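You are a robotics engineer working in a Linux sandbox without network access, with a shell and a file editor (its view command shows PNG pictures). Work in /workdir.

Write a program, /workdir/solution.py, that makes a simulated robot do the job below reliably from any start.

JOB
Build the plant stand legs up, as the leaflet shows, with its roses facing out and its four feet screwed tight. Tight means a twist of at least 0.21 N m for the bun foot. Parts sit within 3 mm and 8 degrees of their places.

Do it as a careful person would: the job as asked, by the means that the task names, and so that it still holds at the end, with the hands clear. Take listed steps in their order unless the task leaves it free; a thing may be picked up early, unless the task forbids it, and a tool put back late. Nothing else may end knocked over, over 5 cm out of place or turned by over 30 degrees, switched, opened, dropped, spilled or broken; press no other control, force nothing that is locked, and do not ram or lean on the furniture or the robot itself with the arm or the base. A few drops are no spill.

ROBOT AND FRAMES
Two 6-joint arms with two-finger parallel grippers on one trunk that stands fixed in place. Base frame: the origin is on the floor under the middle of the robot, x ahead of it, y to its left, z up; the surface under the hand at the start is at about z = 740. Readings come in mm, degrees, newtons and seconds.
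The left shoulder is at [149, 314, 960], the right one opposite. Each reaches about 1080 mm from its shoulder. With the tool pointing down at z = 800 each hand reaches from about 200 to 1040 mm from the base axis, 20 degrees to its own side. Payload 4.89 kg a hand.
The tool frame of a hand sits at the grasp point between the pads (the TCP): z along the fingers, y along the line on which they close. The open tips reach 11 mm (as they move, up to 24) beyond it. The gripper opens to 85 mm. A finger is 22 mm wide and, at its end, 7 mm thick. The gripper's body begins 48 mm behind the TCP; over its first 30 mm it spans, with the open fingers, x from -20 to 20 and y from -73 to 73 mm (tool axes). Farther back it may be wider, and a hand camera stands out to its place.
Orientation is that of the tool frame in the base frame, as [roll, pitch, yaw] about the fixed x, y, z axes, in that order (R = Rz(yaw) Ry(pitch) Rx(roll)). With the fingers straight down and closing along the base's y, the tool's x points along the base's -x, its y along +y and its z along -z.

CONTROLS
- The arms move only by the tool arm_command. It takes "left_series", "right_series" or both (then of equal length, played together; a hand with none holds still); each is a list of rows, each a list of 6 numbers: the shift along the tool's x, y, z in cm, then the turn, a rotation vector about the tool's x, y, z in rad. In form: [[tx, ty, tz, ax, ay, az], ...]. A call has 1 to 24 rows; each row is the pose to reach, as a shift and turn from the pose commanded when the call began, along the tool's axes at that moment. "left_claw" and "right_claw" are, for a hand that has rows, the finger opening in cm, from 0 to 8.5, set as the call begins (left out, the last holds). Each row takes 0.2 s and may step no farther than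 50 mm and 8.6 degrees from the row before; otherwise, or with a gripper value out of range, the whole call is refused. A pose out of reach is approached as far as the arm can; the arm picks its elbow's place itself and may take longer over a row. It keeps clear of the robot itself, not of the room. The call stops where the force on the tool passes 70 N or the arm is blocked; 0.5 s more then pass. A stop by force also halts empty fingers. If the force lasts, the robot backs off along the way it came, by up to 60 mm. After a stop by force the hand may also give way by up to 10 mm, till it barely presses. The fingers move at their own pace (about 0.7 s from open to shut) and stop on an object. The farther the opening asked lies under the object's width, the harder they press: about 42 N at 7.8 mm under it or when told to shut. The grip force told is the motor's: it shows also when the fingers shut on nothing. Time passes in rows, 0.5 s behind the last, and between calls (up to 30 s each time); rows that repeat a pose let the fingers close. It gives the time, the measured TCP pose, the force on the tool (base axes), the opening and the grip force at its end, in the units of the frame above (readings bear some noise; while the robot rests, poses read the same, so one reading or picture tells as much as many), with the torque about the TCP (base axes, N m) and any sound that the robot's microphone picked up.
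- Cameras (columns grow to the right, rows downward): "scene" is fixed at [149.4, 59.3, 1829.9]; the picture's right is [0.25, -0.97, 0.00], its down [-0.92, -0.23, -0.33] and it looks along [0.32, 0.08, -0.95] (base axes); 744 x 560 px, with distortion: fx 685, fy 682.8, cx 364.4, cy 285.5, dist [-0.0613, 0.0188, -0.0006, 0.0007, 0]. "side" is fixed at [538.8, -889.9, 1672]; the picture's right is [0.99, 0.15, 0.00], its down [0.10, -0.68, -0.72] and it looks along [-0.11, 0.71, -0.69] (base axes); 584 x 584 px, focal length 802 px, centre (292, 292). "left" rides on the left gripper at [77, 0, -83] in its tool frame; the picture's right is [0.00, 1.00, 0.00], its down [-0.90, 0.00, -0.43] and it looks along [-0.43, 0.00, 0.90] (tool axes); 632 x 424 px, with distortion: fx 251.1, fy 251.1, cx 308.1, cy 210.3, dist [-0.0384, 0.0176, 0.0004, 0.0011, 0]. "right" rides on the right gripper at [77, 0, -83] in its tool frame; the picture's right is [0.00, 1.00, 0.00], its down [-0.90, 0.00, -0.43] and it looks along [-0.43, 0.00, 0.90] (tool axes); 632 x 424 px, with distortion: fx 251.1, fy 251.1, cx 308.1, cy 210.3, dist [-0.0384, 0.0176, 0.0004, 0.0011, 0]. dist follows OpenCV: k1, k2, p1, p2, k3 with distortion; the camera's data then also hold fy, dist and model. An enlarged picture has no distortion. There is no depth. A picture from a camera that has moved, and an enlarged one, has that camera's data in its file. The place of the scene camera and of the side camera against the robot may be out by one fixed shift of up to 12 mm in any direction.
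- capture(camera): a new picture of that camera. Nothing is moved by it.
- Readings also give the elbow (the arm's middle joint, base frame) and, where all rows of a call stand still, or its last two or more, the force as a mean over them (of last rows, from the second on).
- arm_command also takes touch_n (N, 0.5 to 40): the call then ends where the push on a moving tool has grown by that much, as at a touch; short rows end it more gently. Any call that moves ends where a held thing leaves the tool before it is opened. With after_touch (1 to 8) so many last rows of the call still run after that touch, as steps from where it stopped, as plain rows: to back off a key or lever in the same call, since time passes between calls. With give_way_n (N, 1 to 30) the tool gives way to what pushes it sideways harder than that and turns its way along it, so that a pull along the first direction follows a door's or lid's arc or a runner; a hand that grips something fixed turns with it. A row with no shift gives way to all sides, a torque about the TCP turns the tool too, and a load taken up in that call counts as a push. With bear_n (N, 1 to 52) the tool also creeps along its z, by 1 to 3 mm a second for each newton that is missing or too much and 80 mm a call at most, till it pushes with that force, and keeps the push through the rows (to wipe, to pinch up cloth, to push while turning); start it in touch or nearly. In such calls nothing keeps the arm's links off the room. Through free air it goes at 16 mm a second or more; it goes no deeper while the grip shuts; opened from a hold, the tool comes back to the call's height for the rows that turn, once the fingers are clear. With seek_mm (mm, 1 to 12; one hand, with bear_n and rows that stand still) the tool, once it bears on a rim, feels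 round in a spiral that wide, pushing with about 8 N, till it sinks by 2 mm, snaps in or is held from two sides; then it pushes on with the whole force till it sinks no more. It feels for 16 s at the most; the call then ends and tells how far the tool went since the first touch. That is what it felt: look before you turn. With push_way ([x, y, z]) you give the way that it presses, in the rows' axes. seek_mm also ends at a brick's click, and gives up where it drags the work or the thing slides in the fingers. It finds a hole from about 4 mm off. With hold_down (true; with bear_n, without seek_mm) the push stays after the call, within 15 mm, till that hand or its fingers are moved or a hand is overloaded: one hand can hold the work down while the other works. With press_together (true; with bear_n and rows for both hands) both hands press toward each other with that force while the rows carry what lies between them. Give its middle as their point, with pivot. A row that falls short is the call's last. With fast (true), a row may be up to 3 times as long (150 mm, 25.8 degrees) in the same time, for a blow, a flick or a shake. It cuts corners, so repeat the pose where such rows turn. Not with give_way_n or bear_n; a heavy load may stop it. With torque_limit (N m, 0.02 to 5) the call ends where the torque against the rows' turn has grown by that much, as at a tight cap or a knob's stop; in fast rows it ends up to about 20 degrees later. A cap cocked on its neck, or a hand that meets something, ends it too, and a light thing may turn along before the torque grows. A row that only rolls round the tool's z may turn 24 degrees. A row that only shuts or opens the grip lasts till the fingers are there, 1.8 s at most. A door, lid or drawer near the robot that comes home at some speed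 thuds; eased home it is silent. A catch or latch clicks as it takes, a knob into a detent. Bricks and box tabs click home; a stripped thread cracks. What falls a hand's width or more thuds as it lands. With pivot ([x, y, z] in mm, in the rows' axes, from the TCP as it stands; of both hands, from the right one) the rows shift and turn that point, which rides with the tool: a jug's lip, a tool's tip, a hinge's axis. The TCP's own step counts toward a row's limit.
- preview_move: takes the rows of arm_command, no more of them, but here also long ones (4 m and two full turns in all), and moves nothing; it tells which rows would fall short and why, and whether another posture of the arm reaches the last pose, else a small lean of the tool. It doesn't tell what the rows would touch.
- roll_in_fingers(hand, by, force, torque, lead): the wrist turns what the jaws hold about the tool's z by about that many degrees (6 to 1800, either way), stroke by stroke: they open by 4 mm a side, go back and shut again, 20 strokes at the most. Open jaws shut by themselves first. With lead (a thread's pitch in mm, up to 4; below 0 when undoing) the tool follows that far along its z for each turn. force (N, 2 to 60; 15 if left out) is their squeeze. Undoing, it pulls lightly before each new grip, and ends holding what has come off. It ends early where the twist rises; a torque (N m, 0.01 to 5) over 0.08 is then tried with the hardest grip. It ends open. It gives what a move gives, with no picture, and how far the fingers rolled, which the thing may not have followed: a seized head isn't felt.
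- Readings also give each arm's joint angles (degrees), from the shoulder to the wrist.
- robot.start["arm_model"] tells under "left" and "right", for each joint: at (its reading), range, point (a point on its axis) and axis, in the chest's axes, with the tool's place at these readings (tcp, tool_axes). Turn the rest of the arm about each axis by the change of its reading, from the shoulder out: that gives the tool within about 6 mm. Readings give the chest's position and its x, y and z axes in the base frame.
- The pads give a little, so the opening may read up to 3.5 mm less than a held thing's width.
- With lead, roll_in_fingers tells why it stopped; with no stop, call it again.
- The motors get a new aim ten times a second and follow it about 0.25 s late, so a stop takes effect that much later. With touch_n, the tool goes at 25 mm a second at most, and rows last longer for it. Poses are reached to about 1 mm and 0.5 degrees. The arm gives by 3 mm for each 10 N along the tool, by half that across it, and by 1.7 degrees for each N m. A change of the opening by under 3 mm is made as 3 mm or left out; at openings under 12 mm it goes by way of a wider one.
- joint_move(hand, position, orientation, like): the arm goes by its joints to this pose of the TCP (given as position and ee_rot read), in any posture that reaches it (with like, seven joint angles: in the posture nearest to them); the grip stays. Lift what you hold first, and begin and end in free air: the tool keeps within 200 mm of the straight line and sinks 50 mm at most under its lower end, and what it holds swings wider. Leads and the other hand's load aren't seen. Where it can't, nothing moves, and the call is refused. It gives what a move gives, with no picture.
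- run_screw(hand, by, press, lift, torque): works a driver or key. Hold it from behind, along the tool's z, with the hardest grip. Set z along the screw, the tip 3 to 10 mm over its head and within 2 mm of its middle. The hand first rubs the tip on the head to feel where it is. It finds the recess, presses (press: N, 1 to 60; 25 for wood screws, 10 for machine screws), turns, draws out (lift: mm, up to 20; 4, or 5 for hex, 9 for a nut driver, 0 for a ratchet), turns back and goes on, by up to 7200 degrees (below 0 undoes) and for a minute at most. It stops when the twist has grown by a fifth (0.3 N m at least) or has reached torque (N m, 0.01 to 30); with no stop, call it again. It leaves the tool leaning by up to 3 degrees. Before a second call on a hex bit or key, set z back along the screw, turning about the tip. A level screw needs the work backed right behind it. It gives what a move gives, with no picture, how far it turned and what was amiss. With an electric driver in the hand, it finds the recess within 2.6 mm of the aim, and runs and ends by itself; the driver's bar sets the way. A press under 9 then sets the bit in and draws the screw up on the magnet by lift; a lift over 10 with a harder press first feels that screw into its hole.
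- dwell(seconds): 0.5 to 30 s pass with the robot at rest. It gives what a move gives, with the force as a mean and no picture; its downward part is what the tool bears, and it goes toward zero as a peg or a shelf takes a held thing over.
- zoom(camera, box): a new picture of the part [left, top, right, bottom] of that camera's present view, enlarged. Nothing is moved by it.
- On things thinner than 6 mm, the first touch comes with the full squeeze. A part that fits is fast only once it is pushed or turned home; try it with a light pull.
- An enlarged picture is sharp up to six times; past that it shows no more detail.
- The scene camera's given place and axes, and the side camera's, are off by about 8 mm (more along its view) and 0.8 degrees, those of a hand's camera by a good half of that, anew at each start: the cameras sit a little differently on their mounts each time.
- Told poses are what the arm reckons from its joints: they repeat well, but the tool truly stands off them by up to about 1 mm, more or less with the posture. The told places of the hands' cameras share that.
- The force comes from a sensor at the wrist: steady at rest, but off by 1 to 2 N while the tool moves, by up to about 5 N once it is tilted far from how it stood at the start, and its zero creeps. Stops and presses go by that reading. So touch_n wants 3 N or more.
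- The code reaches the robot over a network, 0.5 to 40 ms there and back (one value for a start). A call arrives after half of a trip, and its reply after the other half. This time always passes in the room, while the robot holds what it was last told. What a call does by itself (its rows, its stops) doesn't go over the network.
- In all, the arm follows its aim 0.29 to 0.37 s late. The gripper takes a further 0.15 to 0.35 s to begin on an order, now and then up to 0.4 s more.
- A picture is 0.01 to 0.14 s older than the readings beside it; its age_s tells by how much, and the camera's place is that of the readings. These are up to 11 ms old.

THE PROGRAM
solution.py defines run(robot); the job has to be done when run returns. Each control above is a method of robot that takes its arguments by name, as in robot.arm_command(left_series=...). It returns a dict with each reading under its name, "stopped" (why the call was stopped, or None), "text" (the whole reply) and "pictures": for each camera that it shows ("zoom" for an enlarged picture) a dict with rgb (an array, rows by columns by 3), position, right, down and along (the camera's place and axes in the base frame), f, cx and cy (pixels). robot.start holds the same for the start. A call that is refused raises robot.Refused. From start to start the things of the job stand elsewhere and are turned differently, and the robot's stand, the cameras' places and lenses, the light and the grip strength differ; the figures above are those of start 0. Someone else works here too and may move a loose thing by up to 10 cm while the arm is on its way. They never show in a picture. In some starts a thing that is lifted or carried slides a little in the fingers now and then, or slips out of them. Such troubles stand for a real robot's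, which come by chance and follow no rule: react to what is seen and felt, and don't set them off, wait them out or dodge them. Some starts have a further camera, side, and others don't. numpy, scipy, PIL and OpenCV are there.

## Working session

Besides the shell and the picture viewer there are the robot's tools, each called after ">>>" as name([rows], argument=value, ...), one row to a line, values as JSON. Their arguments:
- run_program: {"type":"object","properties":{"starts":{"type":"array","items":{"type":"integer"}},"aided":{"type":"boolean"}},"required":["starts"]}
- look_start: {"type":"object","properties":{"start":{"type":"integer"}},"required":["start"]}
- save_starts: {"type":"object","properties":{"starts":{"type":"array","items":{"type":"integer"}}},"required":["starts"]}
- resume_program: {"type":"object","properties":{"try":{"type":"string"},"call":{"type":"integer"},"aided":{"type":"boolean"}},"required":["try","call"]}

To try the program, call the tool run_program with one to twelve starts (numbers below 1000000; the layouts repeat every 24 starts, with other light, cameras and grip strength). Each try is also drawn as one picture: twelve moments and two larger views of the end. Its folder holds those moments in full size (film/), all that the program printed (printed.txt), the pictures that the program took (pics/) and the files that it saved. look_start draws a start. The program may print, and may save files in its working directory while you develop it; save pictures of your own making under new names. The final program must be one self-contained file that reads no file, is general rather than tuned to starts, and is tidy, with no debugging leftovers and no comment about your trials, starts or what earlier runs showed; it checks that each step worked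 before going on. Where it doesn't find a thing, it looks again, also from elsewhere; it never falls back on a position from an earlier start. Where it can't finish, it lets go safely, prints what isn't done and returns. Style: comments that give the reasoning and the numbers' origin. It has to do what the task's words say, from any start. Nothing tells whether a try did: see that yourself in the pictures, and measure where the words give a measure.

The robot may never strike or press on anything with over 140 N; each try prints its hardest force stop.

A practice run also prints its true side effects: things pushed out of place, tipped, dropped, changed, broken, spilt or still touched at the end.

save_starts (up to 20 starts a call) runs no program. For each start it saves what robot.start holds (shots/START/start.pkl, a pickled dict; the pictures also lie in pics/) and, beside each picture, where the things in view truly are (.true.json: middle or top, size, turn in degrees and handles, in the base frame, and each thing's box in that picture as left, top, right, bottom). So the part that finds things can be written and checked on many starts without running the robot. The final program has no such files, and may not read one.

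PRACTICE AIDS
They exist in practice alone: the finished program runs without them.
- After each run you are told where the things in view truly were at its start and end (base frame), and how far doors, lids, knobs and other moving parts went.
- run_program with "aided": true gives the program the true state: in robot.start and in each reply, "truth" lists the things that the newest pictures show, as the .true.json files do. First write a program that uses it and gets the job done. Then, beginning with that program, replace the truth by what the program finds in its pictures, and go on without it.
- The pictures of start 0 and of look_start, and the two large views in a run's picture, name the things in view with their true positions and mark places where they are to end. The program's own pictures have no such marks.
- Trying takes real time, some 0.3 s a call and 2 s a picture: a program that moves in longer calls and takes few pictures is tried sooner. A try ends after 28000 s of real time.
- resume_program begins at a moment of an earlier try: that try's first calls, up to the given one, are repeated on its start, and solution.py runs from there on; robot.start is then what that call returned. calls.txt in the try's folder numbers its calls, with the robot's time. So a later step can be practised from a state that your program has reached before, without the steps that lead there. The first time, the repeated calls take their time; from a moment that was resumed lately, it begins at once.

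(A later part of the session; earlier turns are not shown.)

```bash
cd /workdir; cat src/90_build.py
```

```text
# ---------------------------------------------------------------- putting the stand together

TIGHT = 0.3     # N m; the 0.21 asked for, and three times the torque sensor's scatter
PITCH = 1.0     # of the rods' M6 thread


def rods_at(kind, seat):
    """The rods that tell where a part goes. A rail's far rod is behind the fingers; the other three stand in for it."""
    if kind is RAILS:
        return [T[:3, 3] for T in at_corners(0)]
    return apply(seat, [[-ROD_PITCH, 0, 0], [ROD_PITCH, 0, 0]] if kind is APRONS else [[0, 0, 0]])


class Builder(Handler):
    """Takes the parts from the bench to their seats."""

    def sight_stand(self, hand):
        """Follow small shifts of the stand, if enough of it shows; tightening a foot turns it by some degrees."""
        site, view = self.site, self.look(hand)
        rails = [part for part in site.built_in() if part.kind is RAILS]
        shape, place, own = (CROSS, rails[0].seat, rails) if len(rails) == 2 else (STAND, LEVEL, [site.stand])
        others = screens(site.things, site.stand.middle, *own)
        for mm, degrees, reach in ((2, 0.7, 4), (5, 3, 12), (8, 5, 22)):
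            T, support = fit([view], shape, site.stand.pose @ place, lying_freedom(mm, degrees), reach, others)
            if support > 0.6 and len(Edges(view, shape, T, 1.2, others).points) > 60:
                site.move_stand(T @ inverse(place))
                return

    def sight_built(self, hand, part, fresh=False):
        """Measure where a part sits on the stand, and if it is fresh there, which way round; gives whether it was found."""
        site, kind = self.site, part.kind
        view, others = self.look(hand, part.pose, part.shape.bounds), site.screens(part)
        freedom, reach = spreads([1, 1, 4 if fresh else 0.2], [0.1, 0.1, 4]), 10 if fresh else 3
        # A block is free to spin on its rod.
        for spin in range(0, 90, 10) if kind is BLOCKS else [0]:
            T, support = fit([view], part.shape, part.pose @ turn("z", spin), freedom, reach, others)
            if support > kind.least + 0.2 * (spin > 0):
                break
        else:
            return False
        part.pose = right_way_round(view, kind, T, others) if fresh or spin else T
        part.place = inverse(site.stand.pose) @ part.pose
        # One picture tells the height to about 3 mm.
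        off, turned = apart(part.seat, part.place)
        if off > 7 or turned > 8:
            part.seat = None
            raise Trouble(f"a {kind.name} doesn't sit as it should")
        return True

    def sight_tips(self, hand, rods):
        """The stand's pose as the tips of these rods show it."""
        site = self.site
        views, others = [], site.screens(site.stand)
        for rod in rods:
            T = site.stand.pose @ shift(*rod[:2], ROD_TIP)
            if self.rig.lens(hand).shows(T[:3, 3], 12):
                views.append(self.look(hand, T, box(-3, 3, -3, 3, -14, 0)))
        freedom = spreads([2, 2, 0.1], [0.02, 0.02, 0.5 * (len(views) > 1)])
        T, support = fit(views, TIPS, site.stand.pose, freedom, 4, others) if views else (None, 0.0)
        if support < 0.5:
            raise Trouble("the stand is no longer where it was")
        return T

    def sight_seat(self, hand, kind, seat):
        """The pose that a part takes at a seat, measured on the very rods or slots that it goes onto."""
        if kind is not APRONS:
            return self.sight_tips(hand, rods_at(kind, seat)) @ seat
        blocks = [min(self.site.of(BLOCKS), key=lambda b: norm(b.seat[:3, 3] - rod)) for rod in rods_at(kind, seat)]
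        if not all([self.sight_built(hand, block) for block in blocks]):
            raise Trouble("a corner block is no longer where it was")
        # The tongues reach into the slots from 16 to 12 mm off the rods.
        ends = [apply(block.pose, slot) for block, slot in zip(blocks, ([14, 0, 0], [0, 14, 0]))]
        T = self.site.stand.pose @ seat
        twist = heading(ends[1] - ends[0]) - heading(T[:3, 0])
        return shift(*np.mean(ends, 0)[:2], T[2, 3]) @ turn("z", twist) @ shift(*-T[:3, 3]) @ T

    def check_hold(self, hand, found):
        """A part that has tipped, or a long one that has slid, is better set down and gripped anew."""
        load = self.site.loads[hand]
        limits = np.array((4.0, 4.0) if load.part.kind in LONG else (20.0, 8.0)) * (1 + load.part.times_gripped // 4)
        if not found or np.any(load.slip() > limits):
            raise BadHold(f"the {load.part.kind.name} has slid in the fingers")

    def aiming_pose(self, hand, seat, hover):
        """A pose beside `hover` from which neither the fingers nor their part hide what it goes onto."""
        def merit(offset):
            tool = shift(*offset) @ hover
            lens = self.rig.lens(hand, tool)
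            seen = lens.shows(marks, 12) & in_sight(lens.eye, marks, [(fingers, tool, 3.0), (load.part.shape, tool @ load.seated, 2.0)])
            # Should the part fall, it is easier to get at beside the stand than inside it.
            return seen.mean() - 0.002 * norm(offset) + 0.002 * offset @ unit(stand[:3, :3] @ seat[:3, 3] * [1, 1, 0])

        load, stand = self.site.loads[hand], self.site.stand.pose
        fingers, kind = Shape(hidden=finger_boxes(self.rig.opening(hand))), load.part.kind
        ring = (BOARD + BLOCK_HEIGHT, 16) if kind is APRONS else (ROD_TIP, 7)
        marks = apply(stand, np.vstack([ring_marks(*rod[:2], *ring, 1, 8)[:, :3] for rod in rods_at(kind, seat)]))
        across = hover[:3, 1]
        offsets = [y * across + x * np.cross(across, UP) for y in (-40, 40, -58, 58) for x in (0, -25, 25)]
        room, skin = self._room(hand, NO_ARM), self._skin(hand, None)
        poses = (shift(*offset) @ hover for offset in sorted(offsets, key=merit, reverse=True))
        return next((T for T in poses if room.gap_along([T], skin) > 0), hover)

    def take_aim(self, hand, seat, spin, high):
        """Measure the held part and its seat from the same place, so that the camera's errors cancel."""
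        site, load = self.site, self.site.loads[hand]
        self.check_hold(hand, True)
        hover = load.tool_for(raised(site.stand.pose @ seat @ spin, high))
        self.travel(hand, self.aiming_pose(hand, seat, hover), below=high)
        self.check_hold(hand, self.sight_held(hand, closely=True))
        self.sight_stand(hand)
        return self.sight_seat(hand, load.part.kind, seat) @ spin

    def release_height(self, hand, pose, high):
        """How far above its seat a part has to be let go, as it now sits in the fingers, for the hand to stay clear."""
        load = self.site.loads[hand]
        room, tool = self._room(hand, NO_ARM), load.tool_for(pose)
        # A rail is let go just short of where the two notches can catch, so that it is free to find its way.
        for early in [RAIL_HEIGHT + 1.5] if load.part.kind is RAILS else EARLY.get(load.part.kind, [0]):
            way = [raised(tool, h) for h in np.linspace(early, high, 9)]
            gap = min(room.gap_along(way, hand_skin(opening)) for opening in (load.hold.width, load.hold.opening))
            if gap > (1.5 if 0 < early < 12 else -1.5):
                return early
        raise BadHold(f"the {load.part.kind.name} sits too badly in the fingers")

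    def start_on(self, hand, pose, mouth, feel):
        """Bring a part down past the rods' tips or the slots' rims; gives whether it went in."""
        rig, load = self.rig, self.site.loads[hand]
        tool, kind = load.tool_for(pose), load.part.kind
        self.move(hand, raised(tool, rig.pose(hand)[2, 3] - tool[2, 3]))
        if kind is APRONS and rig.glide(hand, raised(tool, mouth + 35), 20.0):
            return False
        offset = self.line_up(hand, raised(tool, mouth + 5))
        if offset is None:
            return False
        free_torque = rig.torque(hand) if kind in LONG else None
        rig.glide(hand, raised(tool, mouth - (10.5 if kind is RAILS else 8)) @ offset, 1.5, touch_n=5)
        if feel and kind not in LONG and rig.pose(hand)[2, 3] - tool[2, 3] > mouth - 4:
            rig.bear_down(hand, 12, np.zeros((2, 3)), seek_mm=3)
        if rig.pose(hand)[2, 3] - tool[2, 3] > mouth - 4:
            return False
        # A long part that catches at one end tips in the fingers, which takes 0.2 N m, before the force tells.
        return kind not in LONG or abs((rig.torque(hand) - free_torque) @ tool[:3, 1]) < 0.13

    def lower(self, hand, pose, early):
        """Let a part that has been started slide down till it is seated, or `early` short of that."""
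        rig, load = self.rig, self.site.loads[hand]

        def left():
            return (rig.pose(hand) @ load.seated)[2, 3] - pose[2, 3] - early

        for nudge in ring_marks(0, 0, 3, 1.0, 1, 7)[[0, 3, 6, 2, 5, 1, 4, 0], :3]:
            stopped = left() > 6 and rig.glide(hand, raised(rig.aim[hand], 4 - left()), 5.0, touch_n=14)
            if not stopped:
                rig.glide(hand, raised(rig.aim[hand], -left() - 2 * (early == 0)), 1.5, touch_n=6)
            if left() > 3 and load.part.kind is not APRONS:
                self.sight_held(hand)
            if left() < 3:
                return
            # A tip or an edge has caught inside; ease off and come down a little to one side.
            self.move(hand, shift(*nudge) @ rig.aim[hand])
        raise BadHold(f"the {load.part.kind.name} sticks above its seat")

    def feel_top(self, hand, point, over, forces=()):
        """How far a part's top is above the point where it belongs, felt with shut fingers that start `over` it.

        While it stands proud, they rub it down with these forces in turn.
        """
        rig, tool = self.rig, self.rig.aim[hand]
        lowest_tip = [np.clip(-200 * tool[2, 0], -11, 11), 0, tip_reach(0)]
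        tool = shift(*point - apply(tool, lowest_tip)) @ tool
        self.move(hand, raised(rig.aim[hand], tool[2, 3] + over - rig.aim[hand][2, 3]), 12.0)
        self.move(hand, raised(tool, over))
        rig.grip(hand, 0)
        rig.glide(hand, raised(tool, -4), 1.5, touch_n=4)
        for force in forces:
            if rig.pose(hand)[2, 3] - tool[2, 3] < 2.5:
                break
            # The circle is wider than the play on the rods, the joints' sticking and the arm's give together.
            rig.bear_down(hand, force, np.vstack([ring_marks(0, 0, 0, 3.5, 1, 10)[:, :3]] * 2 + [np.zeros((2, 3))]))
        proud = rig.pose(hand)[2, 3] - tool[2, 3]
        self.move(hand, raised(tool, over), 12.0)
        return proud

    def press_home(self, hand, pose, load, early):
        """Press an apron or a rail onto its seat; gives whether it is down."""
        kind = load.part.kind
        # The rods leave room over an apron only where it was held; the upper rail is pressed on the crossing.
        along = apply(inverse(load.seated), [0, 0, tip_reach(0)])[0]
        point = apply(pose, [0.0 if pose[2, 2] < 0 else along, 0, 0])
        point[2] = apply(pose, kind.shape.hull)[:, 2].max()
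        return self.feel_top(hand, point, early + 8, (6, 10, 16)) < 2.5

    def roll(self, hand, pose, way):
        """Turn a foot on (way 1) or off (-1) till it stops or comes free; gives the reason for the stop."""
        rig = self.rig
        # The thread takes four turns, and a call makes about three.
        for _ in range(4):
            stopped = rig.call("roll_in_fingers", hand=hand, by=1800 * way, force=20, lead=PITCH * way,
                               torque=TIGHT if way > 0 else 3 * TIGHT)["stopped"]
            rig.aim[hand] = rig.pose(hand)
            if stopped:
                return stopped
            # The strokes drift off the foot's axis.
            self.move(hand, shift(*pose[:2, 3] - rig.aim[hand][:2, 3]) @ rig.aim[hand])
        return ""

    def screw(self, hand, pose):
        """Screw on a foot that has been started on its rod; if it doesn't end tight and down on the rail, take it off again."""
        rig, load = self.rig, self.site.loads[hand]
        rig.glide(hand, raised(rig.aim[hand], -4), 1.0, touch_n=4)
        del self.site.loads[hand]
        tight, tool = "torque asked" in self.roll(hand, pose, 1), rig.aim[hand]
        proud = self.feel_top(hand, pose[:3, 3] + FOOT_HEIGHT * UP, 20)
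        if not tight or proud > 2:
            rig.grip(hand, load.hold.opening)
            self.move(hand, shift(*load.tool_for(raised(pose, proud))[:3, 3] - tool[:3, 3]) @ tool, 5.0)
            self.roll(hand, pose, -1)
            rig.grip(hand, load.hold.shut)
            self.site.loads[hand] = load
            raise BadHold("a bun foot doesn't screw down")

    def thread(self, hand, seat, spin):
        """Start the held part on its rods or in its slots, and lower it or screw it down."""
        rig, site, load = self.rig, self.site, self.site.loads[hand]
        kind = load.part.kind
        high = ROD_TIP + SIGHT - seat_height(kind, seat)
        for attempt in range(3):
            pose = self.take_aim(hand, seat, spin, high)
            early = self.release_height(hand, site.stand.pose @ seat @ spin, high)
            if self.start_on(hand, pose, BLOCK_HEIGHT if kind is APRONS else high - SIGHT, attempt > 0):
                return self.screw(hand, pose) if kind is FEET else self.lower(hand, pose, early)
            self.move(hand, raised(rig.aim[hand], pose[2, 3] + high - load.part.pose[2, 3]), 18.0)
        raise BadHold(f"the {kind.name} doesn't go on")

    def put_on(self, grip, seat):
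        """Put the held part on its seat, and make sure by touch and by sight that it is there."""
        rig, site, hand = self.rig, self.site, grip.hand
        load, part = site.loads[hand], site.loads[hand].part
        kind, spin = part.kind, inverse(site.stand.pose @ seat) @ grip.pose
        try:
            self.thread(hand, seat, spin)
        except Dropped:
            # A part that was already lined up has most likely fallen onto its seat.
            if kind is FEET or norm((part.pose - site.stand.pose @ seat)[:2, 3]) > 6:
                raise
            part.lost = False
        pose = site.stand.pose @ seat @ spin
        site.loads.pop(hand, None)
        rig.grip(hand, load.hold.opening)
        # The rods keep the hand off blocks and legs, which have nothing to catch on.
        down = kind not in LONG or self.press_home(hand, pose, load, part.pose[2, 3] - pose[2, 3])
        part.seat = part.place = seat
        site.move_stand(site.stand.pose)
        above = load.tool_for(pose)[2, 3] + ROD_TIP + SIGHT - seat_height(kind, seat) - 30
        self.move(hand, raised(rig.aim[hand], max(above - rig.aim[hand][2, 3], 20)), 18.0)
        self.sight_stand(hand)
        if not (kind is FEET or self.sight_built(hand, part, fresh=True) and down):
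            part.seat, part.lost = None, True
            raise Trouble(f"the {kind.name} isn't down on its seat")

    def lift_clear(self):
        """Raise each busy hand, with what it holds, over what is near it."""
        rig, site = self.rig, self.site
        site.forget_lost()
        for hand in HANDS:
            if not self.parked[hand]:
                lowest = apply(rig.pose(hand), self._skin(hand, None))[:, 2].min()
                near = norm(rig.pose(hand)[:2, 3] - site.stand.pose[:2, 3]) < 170
                rise = site.bench[2, 3] + (ROD_TIP + 25 if near else 30) - lowest
                if rise > 0:
                    rig.glide(hand, raised(rig.pose(hand), rise), 12.0)

    def recover(self, troubles):
        """Get the hands clear and empty; unless only a hold was bad, look over the bench anew."""
        self.lift_clear()
        if self.site.loads and len(troubles) > 1:
            self.survey(True)
        for hand in list(self.site.loads):
            self.put_back(hand)
        if not all(isinstance(trouble, BadHold) for trouble in troubles):
            self.survey(True)

    def advance(self, kind, seats):
        """Make one move toward filling one of these seats."""
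        site = self.site
        if not site.loose(kind):
            site.refuted.clear()
            raise Trouble(f"a {kind.name} is not to be found")
        busy = next((hand for hand in HANDS if not self.parked[hand]), None)
        plan = Planner(self.rig, site).next_move(site.loose(kind), seats, busy)
        if not plan:
            raise Trouble(f"no hand can get at a {kind.name}")
        part, pick, put, seat = plan
        try:
            if self.pick(part, pick):
                self.set_down(put) if seat is None else self.put_on(put, seat)
        except Trouble as trouble:
            if not isinstance(trouble, (BadHold, Dropped)):
                part.mishaps.append((pick.hand, pick.hold))
            raise

    def steps_left(self):
        """The leaflet's steps that aren't finished: the kind of part, its free seats, and how many are to go on."""
        for kind, seats, count in STEPS:
            taken = [part.seat for part in self.site.built_in() if part.kind is kind]
            done = sum(any(T is seat for seat in seats) for T in taken)
            if done < count:
                # The second rail goes across the first.
                yield kind, [seat for seat in seats if not any(T[:3, 0] @ seat[:3, 0] > 0.9 for T in taken)], count - done

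    def build(self):
        """Work through the steps; give up when many moves and troubles in a row bring nothing."""
        most, effort, troubles = 0, 0, []
        for kind, seats, _ in iter(lambda: next(self.steps_left(), None), None):
            built = len(self.site.built_in())
            most, effort = max(most, built), 0 if built > most else effort + (3 if troubles else 1)
            if effort > 50:
                return
            try:
                if troubles:
                    self.recover(troubles)
                    troubles = []
                else:
                    self.advance(kind, seats)
            except Trouble as trouble:
                print(trouble)
                troubles.append(trouble)

    def stand_down(self):
        """Leave both hands empty and away from the work."""
        self.lift_clear()
        for step, hands in ((self.put_back, list(self.site.loads)), (self.park, HANDS)):
            for hand in hands:
                try:
                    step(hand)
                except Trouble as trouble:
                    print(trouble)


def run(robot):
    builder = Builder(robot)
    try:
        builder.calibrate()
        builder.survey(False)
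        builder.build()
    except Trouble as trouble:
        print(trouble)
    builder.stand_down()
    left = [f"{count} x {kind.name}" for kind, _, count in builder.steps_left()]
    print("Not done; still to go on: " + ", ".join(left) if left else "The stand is built and its feet are tight.")
```

```bash
cd /workdir; cat src/40_arm.py | sed -n 1,75p; cat src/50_rig.py; cat /tmp/he.py; cat /tmp/sub.py
```

```text
# ---------------------------------------------------------------- the arms and their room

HANDS = ("left", "right")
# The beam that carries the arms, and the mast behind it.
TRUNK = Shape(hidden=[box(-140, 165, -555, 555, 700, 800), box(-160, 60, -110, 110, 800, 2000)])
# A part that tips in the fingers turns about the patch where the pads' ends press on it.
PADS = shift(z=17)


def tip_reach(opening):
    """How far the fingertips lie beyond the TCP: each finger swings on a 57 mm link."""
    return np.sqrt(57.0 ** 2 - (opening / 2 - 5) ** 2) - 32.3


def finger_boxes(opening):
    """Both fingers with their links, and the palm, in the tool frame; measured with the other hand's camera."""
    h, tip = opening / 2, tip_reach(opening)
    elbow = 64.5 + 0.13 * opening
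    finger = [box(-11, 11, h, h + 7.5, tip - 38, tip), box(-9, 9, h, h + 14, tip - 45, tip - 6.5),
              box(-15, 15, h + 2, h + 34, tip - 62, tip - 44), box(-19.5, 19.5, h / 2 + 4, h + 12, -90, tip - 52),
              box(-15, 15, h + 15, (h + 34 + elbow) / 2, -80, tip - 58), box(-15, 15, 40, elbow, -98, tip - 76)]
    return finger + [np.sort(b * [1, -1, 1], 0) for b in finger] + [box(-20, 20, -42, 42, -105, -56), box(-3, 3, -42, 42, -56, -48)]


@functools.cache
def hand_skin(opening):
    """Points over the whole hand: fingers, wrist coupling, its plug, and the camera on its stalk."""
    palm, plug = box(-20, 20, -42, 42, -56, -48), box(-57, -33, -18, 18, -126, -84)
    camera = [box(36, 53, -6, 6, -130, -112), box(53, 70, -6, 6, -122, -104), box(64, 102, -13, 13, -120, -84)]
    return Shape(hidden=finger_boxes(opening) + [palm, plug] + camera, turned=[(0, 0, [(-165, 38), (-101, 38)])]).skin(6)


class Arm:
    """A six-joint arm whose right one mirrors the left; lengths come from the robot's own arm model."""

    def __init__(self, hand, start):
        model = start["arm_model"][hand]
        self.mirror = np.array([1.0, 1.0 if hand == "left" else -1.0, 1.0])
        points = np.array(model["point"]) * self.mirror
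        self.base = points[0] + np.array(start["chest position"]) * self.mirror
        sideways = np.array(model["axis"][1]) * self.mirror
        sideways *= -np.sign(sideways @ (points[1] - points[0]))
        self.offsets = (points - points[0]) @ sideways
        flat = points - np.outer(self.offsets, sideways)
        self.upper, self.fore = norm(flat[3] - flat[1]), norm(flat[4] - flat[3])
        self.wrist = abs((points[6] - points[5]) @ (np.array(model["axis"][5]) * self.mirror))
        self.tool = abs((np.array(model["tcp"]) - model["point"][5]) @ np.array(model["axis"][6]))
        self.shoulder = self.base * self.mirror
        # No fingertip gets farther from the shoulder than this.
        self.reach = np.hypot(self.upper + self.fore + np.hypot(self.wrist, self.tool), self.offsets[5]) + 30
        # Stay off the joints' ends, the stretched elbow and the wrist's two singular angles.
        self.limits = np.delete(np.array(model["range"]), 2, 0) + [6, -6]
        self.limits[2, 0], self.limits[4] = 10, (20, 160)

    def solve(self, T):
        """Joint angles (elbow up) for a tool pose, or None."""
        x, z, tcp = T[:3, 0] * self.mirror, T[:3, 2] * self.mirror, T[:3, 3] * self.mirror
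        centre = tcp - self.tool * z - self.base
        radius = np.hypot(*centre[:2])
        if radius < 1.4 * abs(self.offsets[5]):
            return None
        swing = np.arctan2(centre[1], centre[0]) - np.arcsin(self.offsets[5] / radius)
        ahead, side = np.array([[np.cos(swing), np.sin(swing), 0], [-np.sin(swing), np.cos(swing), 0]])
        pitch = np.arctan2(-z @ ahead, -z[2])
        link = np.cos(pitch) * ahead - [0, 0, np.sin(pitch)]
        end = centre - self.wrist * link
        r, h = end @ ahead, end[2]
        cos = (r * r + h * h - self.upper ** 2 - self.fore ** 2) / (2 * self.upper * self.fore)
        if abs(cos) > 1:
            return None
        bend = np.arccos(cos)
        lift = np.arctan2(r, h) - np.arctan2(self.fore * np.sin(bend), self.upper + self.fore * cos)
        roll = np.arctan2(np.cross(link, x) @ z, -link @ x)
        q = np.degrees([-swing, lift, bend, lift + bend - pitch, np.arccos(np.clip(-z @ side, -1, 1)), roll])


# ---------------------------------------------------------------- commanding the robot

class Trouble(Exception):
    """A step did not go as planned."""


class BadHold(Trouble):
    """Only the way in which a part sits in the fingers is amiss."""


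class Dropped(Trouble):
    """A part has left the fingers."""


class Rig:
    """The robot's controls, with the last readings, each hand's commanded pose and the Load that it carries."""

    def __init__(self, robot):
        self.robot, self.reading, self.loads = robot, dict(robot.start), {}
        self.arms = {hand: Arm(hand, robot.start) for hand in HANDS}
        self.aim = {hand: self.pose(hand) for hand in HANDS}
        self.mounts = {camera: np.eye(4) for camera in HANDS + ("scene",)}
        self.lenses = {hand: View(hand, robot.start["pictures"][hand], self.mounts) for hand in HANDS}
        self.lenses["scene"] = self._view("scene", robot.start["pictures"]["scene"])
        # Where each hand's camera is told to sit in the tool frame.
        self.seats = {hand: inverse(self.aim[hand]) @ self.lenses[hand].told for hand in HANDS}

    def pose(self, hand):
        T = shift(*self.reading[hand + "_position"])
        T[:3, :3] = Rotation.from_euler("xyz", self.reading[hand + "_ee_rot"], degrees=True).as_matrix()
        return T

    def joints(self, hand):
        # The third of the seven angles belongs to a joint that this arm doesn't have.
        return np.delete(self.reading[hand + "_joint angles"], 2)

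    def opening(self, hand):
        return self.reading[hand + "_opening"]

    def force(self, hand):
        return np.array(self.reading[hand + "_ft_force"])

    def balls(self, hand):
        return self.arms[hand].place(self.joints(hand))[1][0]

    def call(self, control, **arguments):
        try:
            reply = getattr(self.robot, control)(**arguments)
        except self.robot.Refused as refusal:
            raise Trouble(f"the robot refused a move: {refusal}") from refusal
        self.reading.update(reply)
        for hand, load in list(self.loads.items()):
            load.part.pose = self.pose(hand) @ load.seated
            if "left the tool" in (reply["stopped"] or "") or self.opening(hand) < load.hold.least:
                self.aim[hand], load.part.lost = self.pose(hand), True
                del self.loads[hand]
                raise Dropped(f"the {load.part.kind.name} has slipped out of the fingers")
        return reply

    def torque(self, hand):
        """The torque about the TCP at rest; single readings scatter by 0.03 N m."""
        return np.mean([self.call("dwell", seconds=0.5)[hand + "_torque"] for _ in range(3)], 0)

    def _rows(self, hand, poses):
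        return {hand + "_series": [(to_twist(inverse(self.aim[hand]) @ T) / [10, 10, 10, 1, 1, 1]).tolist() for T in poses]}

    def play(self, hand, poses, opening=None, **options):
        """Pass through tool poses; gives the reason for a stop, or None."""
        if opening is not None:
            options[hand + "_claw"] = float(opening) / 10
        # A call takes 24 rows; 21 rows of 8 degrees keep its rotation vectors under half a turn.
        for first in range(0, len(poses), 21):
            rows = poses[first:first + 21]
            stopped = self.call("arm_command", **self._rows(hand, rows), **options)["stopped"]
            # The arm follows its aim to about 1 mm; after a stop or a larger miss, go on from where it is.
            miss, twist = apart(rows[-1], self.pose(hand))
            self.aim[hand] = self.pose(hand) if stopped or miss > 2.5 or twist > 1.5 else rows[-1]
            if stopped:
                return stopped
            if miss > 8 or twist > 5:
                return "fell short"
        return None

    def bear_down(self, hand, force, steps, **options):
        """Push straight down with a force while the tool goes through these sideways steps."""
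        poses = [shift(*step) @ self.aim[hand] for step in steps]
        self.call("arm_command", **self._rows(hand, poses), bear_n=force, push_way=(-self.aim[hand][2, :3]).tolist(), **options)
        self.aim[hand] = self.pose(hand)

    def glide(self, hand, goal, stride=25.0, **options):
        """Move the tool in a straight line; gives the reason for a stop, or None."""
        return self.play(hand, straight(self.aim[hand], goal, stride), **options)

    def grip(self, hand, opening):
        """Open or shut the fingers and wait for them; gives the opening reached."""
        self.play(hand, [self.aim[hand]], opening)
        for _ in range(4):
            before = self.opening(hand)
            self.play(hand, [self.aim[hand]])
            if abs(self.opening(hand) - before) < 0.5:
                break
        return self.opening(hand)

    def follow(self, hand, way, goal, opening=None):
        """Go through a list of joint angles and end at the pose that the last of them stands for."""
        Q = np.vstack([np.linspace(a, b, int(np.abs(b - a).max() * 2) + 2) for a, b in zip(way, way[1:])])
        poses = self.arms[hand].place(Q)[0]
        # Rows of at most 38 mm and 7.5 degrees, and a short first and last one for a soft start and stop.
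        steps = np.array([apart(A, B) for A, B in zip(poses, poses[1:])])
        progress = np.r_[0, np.cumsum(np.maximum((steps / [34, 6.5]).max(1), np.abs(np.diff(Q, axis=0)).max(1) / 8))]
        n = int(progress[-1]) + 1
        marks = (np.arange(n) + 0.5) / n * progress[-1]
        rows = [poses[k] for k in np.searchsorted(progress, marks)]
        stopped = self.play(hand, rows + [goal], opening)
        if stopped:
            raise Trouble(f"the {hand} arm stopped on its way: {stopped}")

    def lens(self, camera, tool=None):
        """The camera's whole view, without a new picture; a hand's camera as it is with the tool there."""
        view = self.lenses[camera]
        if camera in HANDS:
            view.told = (self.pose(camera) if tool is None else tool) @ self.seats[camera]
        return view

    def look(self, camera, points=None):
        """A new picture: the whole view, or enlarged so that it just holds these points."""
        if points is None:
            picture = self.robot.capture(camera=camera)["pictures"][camera]
        else:
            lens = self.lens(camera)
            size = np.array(lens.rgb.shape[1::-1], float)
            uv = np.clip(lens.project(points), 0, size)
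            # Pictures gain no detail beyond six times.
            half = size / 2 * np.clip((np.ptp(uv, axis=0) / size).max(), 1 / 6, 1)
            middle = np.clip((uv.min(0) + uv.max(0)) / 2, half, size - half)
            picture = self._zoom(camera, middle - half, middle + half)
        return self._view(camera, picture)

    def _view(self, camera, picture):
        """A picture's view, with the parts of the robot that are in the way marked."""
        view = View(camera, picture, self.mounts)
        if camera in HANDS:
            view.tool = view.told @ inverse(self.seats[camera])
            view.cover_fingers(self.opening(camera), 1.5)
        else:
            for ball in np.vstack([self.balls(hand) for hand in HANDS]):
                view.cover(ball[:3] + ring_marks(0, 0, 0, ball[3] + 12, 1, 12)[:, :3] @ view.pose[:3, :3].T)
        return view

    def _zoom(self, camera, low, high):
        return self.robot.zoom(camera=camera, box=np.r_[low, high].tolist())["pictures"]["zoom"]

    def mosaic(self, points):
        """One large scene picture with pixels of 0.7 mm, pieced together from enlarged ones that cover these points."""
        lens = self.lens("scene")
        zoom = np.median(lens.pixel(points)) / 0.7
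        size = np.array(lens.rgb.shape[1::-1], float)
        uv = lens.project(points[lens.shows(points, 0)])
        low, high = np.maximum(uv.min(0) - 10, 0), np.minimum(uv.max(0) + 10, size)
        tile = size / zoom
        counts = np.ceil((high - low) / (tile - 8)).astype(int)
        canvas = None
        for corner in itertools.product(*(np.linspace(a, b, n) for a, b, n in zip(low, high - tile, counts))):
            corner = np.clip(corner, 0, size - tile)
            if not np.any(np.all((uv > corner) & (uv < corner + tile), 1)):
                continue
            piece = self._zoom("scene", corner, corner + tile)
            if canvas is None:
                # Enlarged pictures share the camera's axes, so they differ only by scale and shift.
                centre = (lens.centre - low + 12) * zoom
                canvas = dict(piece, f=lens.focal[0] * zoom, cx=centre[0], cy=centre[1])
                canvas["open"] = np.zeros(((high - low + 24) * zoom).astype(int)[::-1], np.uint8)
                canvas["rgb"] = np.zeros(canvas["open"].shape + (3,), np.uint8)
            scale = canvas["f"] / piece["f"]
            offset = centre - 0.5 - scale * (np.array([piece["cx"], piece["cy"]]) - 0.5)
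            for layer, content in (("rgb", piece["rgb"]), ("open", np.ones(piece["rgb"].shape[:2], np.uint8))):
                cv2.warpAffine(np.ascontiguousarray(content), np.c_[scale * np.eye(2), offset], canvas["open"].shape[::-1],
                               canvas[layer], cv2.INTER_LINEAR, cv2.BORDER_TRANSPARENT)
        canvas["open"] = cv2.erode(canvas["open"], np.ones((9, 9), np.uint8))
        return self._view("scene", canvas)
__name__='x'; exec(open('/tmp/hd.py').read())
for e in D:
    e['norm']=np.sum(e['C'][0]['len'])
def ev(e,c,c0=0.45): return np.sum((c['m']-c0)*c['len'])/e['norm']
for c0 in (0.35,0.5):
  for kt,cap,f in ((0.04,0.2,0.03),(0.04,0.12,0.03),(0.025,0.15,0.05),(0.06,0.25,0.02)):
    def new(e,c,along,side,tip,first): return ev(e,c,c0)+f*first-min(kt*tip/(1+0.4*max(along,0))+0.02*(side+max(-along,0))+0.002*max(along,0),cap)
    b=run(new,'%s %s %s %s'%(c0,kt,cap,f)); print('   ',b)
import collections
for k in ('BLOCK','APRON','LEG','RAIL','FOOT'):
    s=[max(np.sum(c['m']*c['len'])/np.sum(c['len']) for c in e['C'] if c['ok']) for e in D if e['name']==k]
    w=[max([np.sum(c['m']*c['len'])/np.sum(c['len']) for c in e['C'] if c['err'][0]>7 or c['err'][1]>8]+[0]) for e in D if e['name']==k]
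    print(k,'right',np.percentile(s,[0,5,25,50]),'wrong',np.percentile(w,[50,75,95,100]))
def sub(f,a,b,n=1):
    f='/workdir/src/'+f.replace('.py','')+'.py' if '/' not in f else f
    s=open(f).read(); assert a in s,(f,a); open(f,'w').write(s.replace(a,b) if n==0 else s.replace(a,b,n))
def between(f,a,b,new):
    f='/workdir/src/'+f.replace('.py','')+'.py' if '/' not in f else f
    s=open(f).read(); i=s.index(a); j=s.index(b,i+1) if b else len(s); open(f,'w').write(s[:i]+new+s[j:])
```

```bash
cd /workdir; cat /tmp/hb.py; echo ------; cat /tmp/hc.py; echo -----; cat /tmp/hd.py; echo ----; cat dev/trace.py
```

```text
# index of held views: sequence per pick, with the pose as taken and the truth
exec(open('/workdir/dev/lib.py').read())
import re
KN={'BLOCK':'block','APRON':'apron','LEG':'leg','RAIL':'rail','FOOT':'foot'}
def index(pat):
    out=[]
    for run in sorted(glob.glob(f'/workdir/runs/{pat}')):
        picks=[int(m[1]) for m in re.finditer(r'c(\d+) PICK',open(run+'/log.txt').read())]
        last=None
        for f in sorted(glob.glob(run+'/v*.h.pkl')):
            n=int(os.path.basename(f)[1:5]); p=max([k for k in picks if k<=n]); d=pickle.load(open(f,'rb')); name=f.rsplit('_',1)[1].split('.')[0]
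            if p!=last: taken=inverse(d['tool'])@d['T0']; last=p; k=0
            shape=globals()[name]; mid=apply(d['tool']@taken,shape.middle)
            c=[t for t in d['truth'] or () if KN[name] in t['name']]
            t=min(c,key=lambda t:norm(t['centre']-mid),default=None)
            if t is None or norm(t['centre']-mid)>75: continue
            tilt0=np.degrees(np.arccos(np.clip((d['tool']@taken)[2,2],-1,1)))
            out.append(dict(f=f,run=os.path.basename(run),n=n,pick=p,k=k,name=name,taken=taken,off=(t['centre']-mid),offt=(t['centre']-mid)@d['tool'][:3,:3],tilt=t['tilt'],tilt0=tilt0,whole=d['raw'].get('dist') is not None,t=t,lean=np.degrees(np.arctan2(-d['tool'][2,0],-d['tool'][2,2]))))
            k+=1
    return out
if __name__=='__main__':
    I=index('023*')+index('030*'); pickle.dump(I,open('/tmp/hb.pkl','wb')); print(len(I),I[0]['t'])
    seen=set()
    for e in I:
        if (norm(e['off'])>3.5 or abs(e['tilt']-e['tilt0'])>2.5) and (e['run'],e['pick'],tuple((e['offt']/4).round())) not in seen:
            seen.add((e['run'],e['pick'],tuple((e['offt']/4).round())))
            print(e['run'][:3],e['run'][-2:],e['n'],e['name'],'k',e['k'],'lean %.0f'%e['lean'],'dz %.0f'%e['off'][2],'tool',e['offt'].round(),'tilt',e['tilt'],'%.0f'%e['tilt0'])
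------
exec(open('/workdir/dev/lib.py').read())
I=pickle.load(open('/tmp/hb.pkl','rb')); part=int(sys.argv[1])
I=[e for e in I if not e['whole']]
rng=np.random.default_rng(0)
keep=[e for e in I if norm(e['off'])>3.5 or e['run'][-2:] in('32','45','26') and e['run'][:3]=='030' or rng.random()<0.35]
print(len(I),len(keep)); out=[]
def feats(v,shape,T,pads):
    e=Edges(v,shape,T,1.2,v.others)
    if not len(e.points): return None
    off,clear=e.nearest(0.4)
    return dict(T=T,uv=np.float32(v.project(e.points)),m=np.float32(e.matches()),off=np.float32(off),clear=np.float32(clear),pixel=np.float32(e.pixel),slopes=np.float32(e.slopes(pads)[:,[0,2,4]]),proof=e.proof(pads,[0,2,4]))
t0=time.time()
for e in keep[part::2]:
    v=load_view(e['f']); shape=globals()[e['name']]; T=v.tool@e['taken']; pads=v.tool@PADS
    C=[feats(v,shape,refit_held([v],shape,T,v.others,1.0,1.0,2.5)[1],pads)]
    for drop in range(-12,25,4):
        for tip in range(-14,15,7):
            U=shift(z=-drop)@pads@turn('y',tip)@inverse(pads)@T
            U=refit_held([v],shape,U,v.others,2.0,4.0,3.5)[1]
            if not any(c and max(apart(inverse(c['T'])@pads,inverse(U)@pads))<0.4 for c in C): C.append(feats(v,shape,U,pads))
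    out.append(dict(e,C=[c for c in C if c],T=T,pads=pads))
pickle.dump(out,open(f'/tmp/hc{part}.pkl','wb')); print(time.time()-t0)
-----
exec(open('/workdir/dev/lib.py').read())
D=pickle.load(open('/tmp/hc0.pkl','rb'))+pickle.load(open('/tmp/hc1.pkl','rb'))
D=[e for e in D if norm(e['off'])<25]
def errs(e,c):
    shape=globals()[e['name']]; d=(e['t']['centre']-apply(c['T'],shape.middle))@e['pads'][:3,:3]
    tilt=np.degrees(np.arccos(np.clip(c['T'][2,2],-1,1))); a=abs(min(tilt,180-tilt)-min(e['tilt'],180-e['tilt'])) if e['tilt0']<30 or e['tilt0']>150 else abs(tilt-e['tilt'])
    return np.hypot(d[0],d[2]),a
for e in D:
    for c in e['C']:
        c['err']=errs(e,c); c['ok']=c['err'][0]<3.3 and c['err'][1]<2.6
        d=norm(c['uv'][:,None]-c['uv'][None]); np.fill_diagonal(d,99); c['len']=np.minimum(d.min(1),40)
        c['rel']=to_twist(inverse(e['pads'])@c['T']@inverse(e['T'])@e['pads'])
def run(rule,label):
    res={}; bad=[]
    rng=np.random.default_rng(1)
    for e in D:
        for mode in ('still','slid'):
            if mode=='still': prior=np.zeros(6); C=[c for c in e['C']]; first=e['C'][0]
            else:
                drop=rng.uniform(3,11); tip=rng.normal()*drop*0.4; down=-e['pads'][2,:3]
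                prior=np.r_[-drop*down,0,np.radians(tip),0]; C=e['C'][1:]+e['C'][:1]; first=None
            def away(c):
                d=c['rel']-prior; down=-e['pads'][2,:3]; along=d[:3]@down
                return along,norm(d[:3]-along*down),np.degrees(abs(d[4]))
            best=max(C,key=lambda c:rule(e,c,*away(c),c is first))
            r=res.setdefault((e['name'],mode),[0,0,0]); r[0]+=1; r[1]+=not best['ok']; r[2]+=not any(c['ok'] for c in C)
            if not best['ok'] and mode=='still': bad.append((e['run'][:3]+'_'+e['run'][-2:],e['n'],e['name'],np.round(best['err'],1).tolist()))
    print(label,' '.join('%s%s %d/%d(%d)'%(k[0][:2],k[1][:2],v[1],v[0],v[2]) for k,v in sorted(res.items(),key=lambda kv:kv[0][::-1])))
    return bad
def old(e,c,along,side,tip,first):
    if first: return c['proof']+(9 if c['proof']>0.9 else 0)
    return c['proof']-0.04-0.004*min(np.hypot(along,side)+tip,25)
def lev(c):
    s=c['slopes']; return np.sum(s@np.linalg.inv(s.T@s+0.05*np.eye(3))*s,1)
if __name__=='__main__':
    print(run(old,'old'))
    for c0 in (0.0,0.3,0.5):
      for k in (0.005,0.01,0.02):
        def new(e,c,along,side,tip,first):
            ev=np.sum((c['m']-c0)*c['len'])/max(np.sum(x['m']*x['len']) for x in e['C'])
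            return ev+0.03*first-k*(min(tip,12)+side+max(-along,0)+0.2*max(along,0))
        b=run(new,'abs %.1f %.3f'%(c0,k))
----
import time as _time, traceback as _tb
np.set_printoptions(suppress=True,precision=1,linewidth=200)
_t0=_time.time(); _N=[0]
_LOG=open('log.txt','w')
def print(*a,**k): import builtins; builtins.print(*a,file=_LOG,flush=True)
def _log(*a): print('%4.0f c%d'%(_time.time()-_t0,_N[0]),*a,flush=True)
_call=Rig.call
def _c(self,control,**k):
    _N[0]+=1; r=_call(self,control,**k)
    if r.get('stopped') and 'as much as was asked' not in r['stopped']: _log('STOP',r['stopped'][:200])
    for l in r['text'].split('\n'):
        if 'leant' in l: _log('NOTE',l[:150])
        if 'sound' in l or 'heard' in l: _log('SOUND',l[:150])
    return r
Rig.call=_c
_quiet=[0,0]
_vi=View.__init__
def _v(self,camera,picture,mounts): _vi(self,camera,picture,mounts); self.raw=picture
View.__init__=_v
_look=Rig.look
def _l(self,*a,**k):
    _N[0]+=1; v=_look(self,*a,**k); v.n=_N[0]; return v
Rig.look=_l
_z=Rig.mosaic
def _zz(self,*a,**k):
    z=Rig._zoom
    def cnt(s,*a): _N[0]+=1; return z(s,*a)
    Rig._zoom=cnt
    try: v=_z(self,*a,**k)
    finally: Rig._zoom=z
    v.n=_N[0]; _keep(v,'mosaic'); return v
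Rig.mosaic=_zz
def _keep(v,tag,**k):
    raw={a:b for a,b in v.raw.items() if a!='rgb'}; raw['open']=np.packbits(v.open)
    _pickle.dump(dict(jpg=cv2.imencode('.jpg',v.raw['rgb'],[cv2.IMWRITE_JPEG_QUALITY,97,cv2.IMWRITE_JPEG_SAMPLING_FACTOR,cv2.IMWRITE_JPEG_SAMPLING_FACTOR_444])[1],raw=raw,camera=v.camera,mounts=dict(v.mounts),tool=getattr(v,'tool',None),**k),open('v%04d_%s.pkl'%(getattr(v,'n',0),tag),'wb'))
def _dump(b,*then): _save((b,_N[0],then),'state%04d.pkl'%_N[0],b.rig.robot)
def _wrap(cls,name,before=None,after=None):
    f=getattr(cls,name)
    def g(self,*a,**k):
        x=before(self,*a,**k) if before else None
        r=f(self,*a,**k)
        if after: after(self,x,r,*a,**k)
        return r
    setattr(cls,name,g)
_ti=Trouble.__init__
Trouble.__init__=lambda s,*a:(_ti(s,*a),_log('TROUBLE',*a))[0]
def _tw(T): t=to_twist(T); return np.r_[t[:3],np.degrees(t[3:])]
def _lean(h): return round(np.degrees(np.arctan2(-h.tool[2,0],-h.tool[2,2])))
_wrap(Crew,'calibrate',before=lambda s:_quiet.__setitem__(0,1),after=lambda s,x,r:_quiet.__setitem__(0,0) or _log('calibrated',*[_tw(m) for c,m in s.rig.mounts.items()],'stand',s.site.stand.pose[:3,3],round(heading(s.site.stand.pose[:3,0]),2)))
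_wrap(Crew,'survey',after=lambda s,x,r,*a:_log('survey missing',{k.name:n for k,n in s.site.missing().items() if n},'clutter',len(s.site.clutter),*['%s%s'%(k.name.split()[-1][:3],[int(100*t.support) for t in s.site.loose(k)]) for k in (TOP,SHEET,PEGS,RACKS)+PARTS]))
_wrap(Builder,'advance',before=lambda s,*a:_dump(s))
_wrap(Builder,'recover',before=lambda s,*a:_dump(s,'recover',*a))
_wrap(Builder,'put_on',before=lambda s,*a:_dump(s,'put_on',*a))
_wrap(Builder,'pick',before=lambda s,p,g:_log('PICK',p.kind.name,p.middle.round(),g.hand,'lean',_lean(g.hold),'z %.0f'%(g.hold.tool@[0,0,tip_reach(g.hold.width),1])[2],'cost %.1f'%g.cost))
_wrap(Builder,'aiming_pose',after=lambda s,x,r,h,seat,hover:_log('   aim',(r-hover)[:3,3]@hover[:3,:3],'open %.1f'%s.rig.opening(h)))
def _ask(s,tops,centre):
    for t in tops: _keep(t.view,'search')
    _pickle.dump(dict(views=[t.view.n for t in tops],centre=centre,truth=_TR[0],bench=s.bench,wanted=[k.name for k in s.wanted()],things=[(t.kind.name,t.pose) for t in s.things]),open('ask%04d.pkl'%_N[0],'wb'))
    _quiet[1]=1; return list(s.things)
def _ask2(s,x,r,tops,centre):
    _quiet[1]=0
    _log('NOTE askew at',centre.round(),len(tops),[(t.kind.name,round(t.support,2),t.middle.round(),round(np.degrees(np.arccos(t.pose[2,2]))),*([(_true(t)['centre']-t.middle).round(),_true(t)['tilt']] if _true(t) else [])) for t in s.things if t not in x])
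_wrap(Site,'take_in_askew',before=_ask,after=_ask2)
_wrap(Builder,'set_down',before=lambda s,g:_log('set down at',g.pose[:3,3].round()))
_wrap(Builder,'way_down',after=lambda s,x,r,g:len(r)>1 and _log('NOTE arc of',len(r)))
_wrap(Builder,'feel_top',after=lambda s,x,r,*a:_log('   proud %.1f'%r))
_wrap(Rig,'bear_down',before=lambda s,h,*a,**k:s.pose(h)[2,3],after=lambda s,x,r,h,f,*a,**k:_log('NOTE bear',f,k,'sank %.1f'%(x-s.pose(h)[2,3]),s.force(h)))
_TQ=[]
_wrap(Rig,'torque',after=lambda s,x,r,h:_TQ.append(r@s.pose(h)[:3,:3]))
def _so(s,x,r,h,pose,mouth,feel):
    l=s.site.loads[h]; _log('   mouth',r,'%.1f'%((s.rig.pose(h)@l.seated)[2,3]-pose[2,3]-mouth),s.rig.force(h),100*(_TQ[1]-_TQ[0]) if len(_TQ)==2 else ''); _TQ.clear()
_wrap(Builder,'start_on',after=_so)
_wrap(Builder,'lower',after=lambda s,x,r,h,pose,e:_log('   down',e,'%.1f'%((s.rig.pose(h)@s.site.loads[h].seated)[2,3]-pose[2,3]-e),s.rig.force(h)))
_TR=[None]
def _true(p):
    c=[t for t in _TR[0] or () if p.kind.name.split()[-1] in t['name']]
    return min([t for t in c if norm(t['centre']-p.middle)<70],key=lambda t:norm(t['centre']-p.middle),default=None)
def _sh(s,x,r,h,closely=False):
    l=s.site.loads[h]; p=l.part; tool=s.rig.pose(h); t=_true(p); tl=lambda T:round(np.degrees(np.arccos(min(abs(T[2,2]),1))),1)
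    mid=lambda T:apply(T,p.shape.middle*[1,1,1])
    _log('   sight',r,'C'*closely,'slip %.1f %.1f'%l.slip(),*(['| true-taken',apply(inverse(tool),t['centre'])-mid(l.taken),'true-est',apply(inverse(tool),t['centre'])-mid(l.seated),'tilt true',t['tilt'],'est',tl(tool@l.seated),'taken',tl(tool@l.taken)] if t else []))
_wrap(Builder,'sight_held',after=_sh)
class _Proxy:
    def __init__(s,r): s.r=r
    def __getattr__(s,n):
        f=getattr(s.r,n)
        if n not in ('zoom','capture'): return f
        def g(**k): r=f(**k); _TR[0]=r.get('truth'); _TR[0]=_TR[0].get('things') if isinstance(_TR[0],dict) else _TR[0]; return r
        return g
_fit=fit
def _name(shape): return next((n for n,v in globals().items() if v is shape),'?')
def fit(views,shape,T,*a,**k):
    r=_fit(views,shape,T,*a,**k)
    if views[0].camera!='scene':
        name=_name(shape); F=shift(*apply(T,shape.middle))
        if not _quiet[0] and _quiet[-1]==0: _log('   fit',name,'%.2f'%r[1],_tw(inverse(F)@r[0]@inverse(T)@F))
        for v in views*(_quiet[-1]==0): _keep(v,name,T0=T,T=r[0],args=a[:2],others=[(_name(o[0]),o[1],o[2]) for o in (a[2] if len(a)>2 else k.get('others',()))],frame=a[3] if len(a)>3 else k.get('frame'))
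    return r
_fh=find_held
def find_held(view,shape,T,others,*a):
    _quiet[1]=1
    try: r=_fh(view,shape,T,others,*a)
    finally: _quiet[1]=0
    pads=view.tool@PADS; _log('   held %.2f'%r[0],_tw(inverse(pads)@r[1]@inverse(T)@pads)[[0,1,2,4]])
    _keep(view,_name(shape)+'.h',truth=_TR[0],T0=T,T=r[1],others=[(_name(o[0]),o[1],o[2]) for o in others])
    return r
_run=run
def run(robot):
    robot=_Proxy(robot)
    try:
        if _RESUME:
            import base64,zlib
            b,_N[0],then=_load(zlib.decompress(base64.b64decode(_RESUME)),robot)
            if _HOOK: globals().update(b=b,then=then); exec(_HOOK,globals())
            else:
                if then: getattr(b,then[0])(*then[1:])
                b.build(); b.stand_down()
        else: _run(robot)
    except Exception: print(_tb.format_exc()[-1500:])
    _log('end cpu %.0f'%_time.process_time())
```

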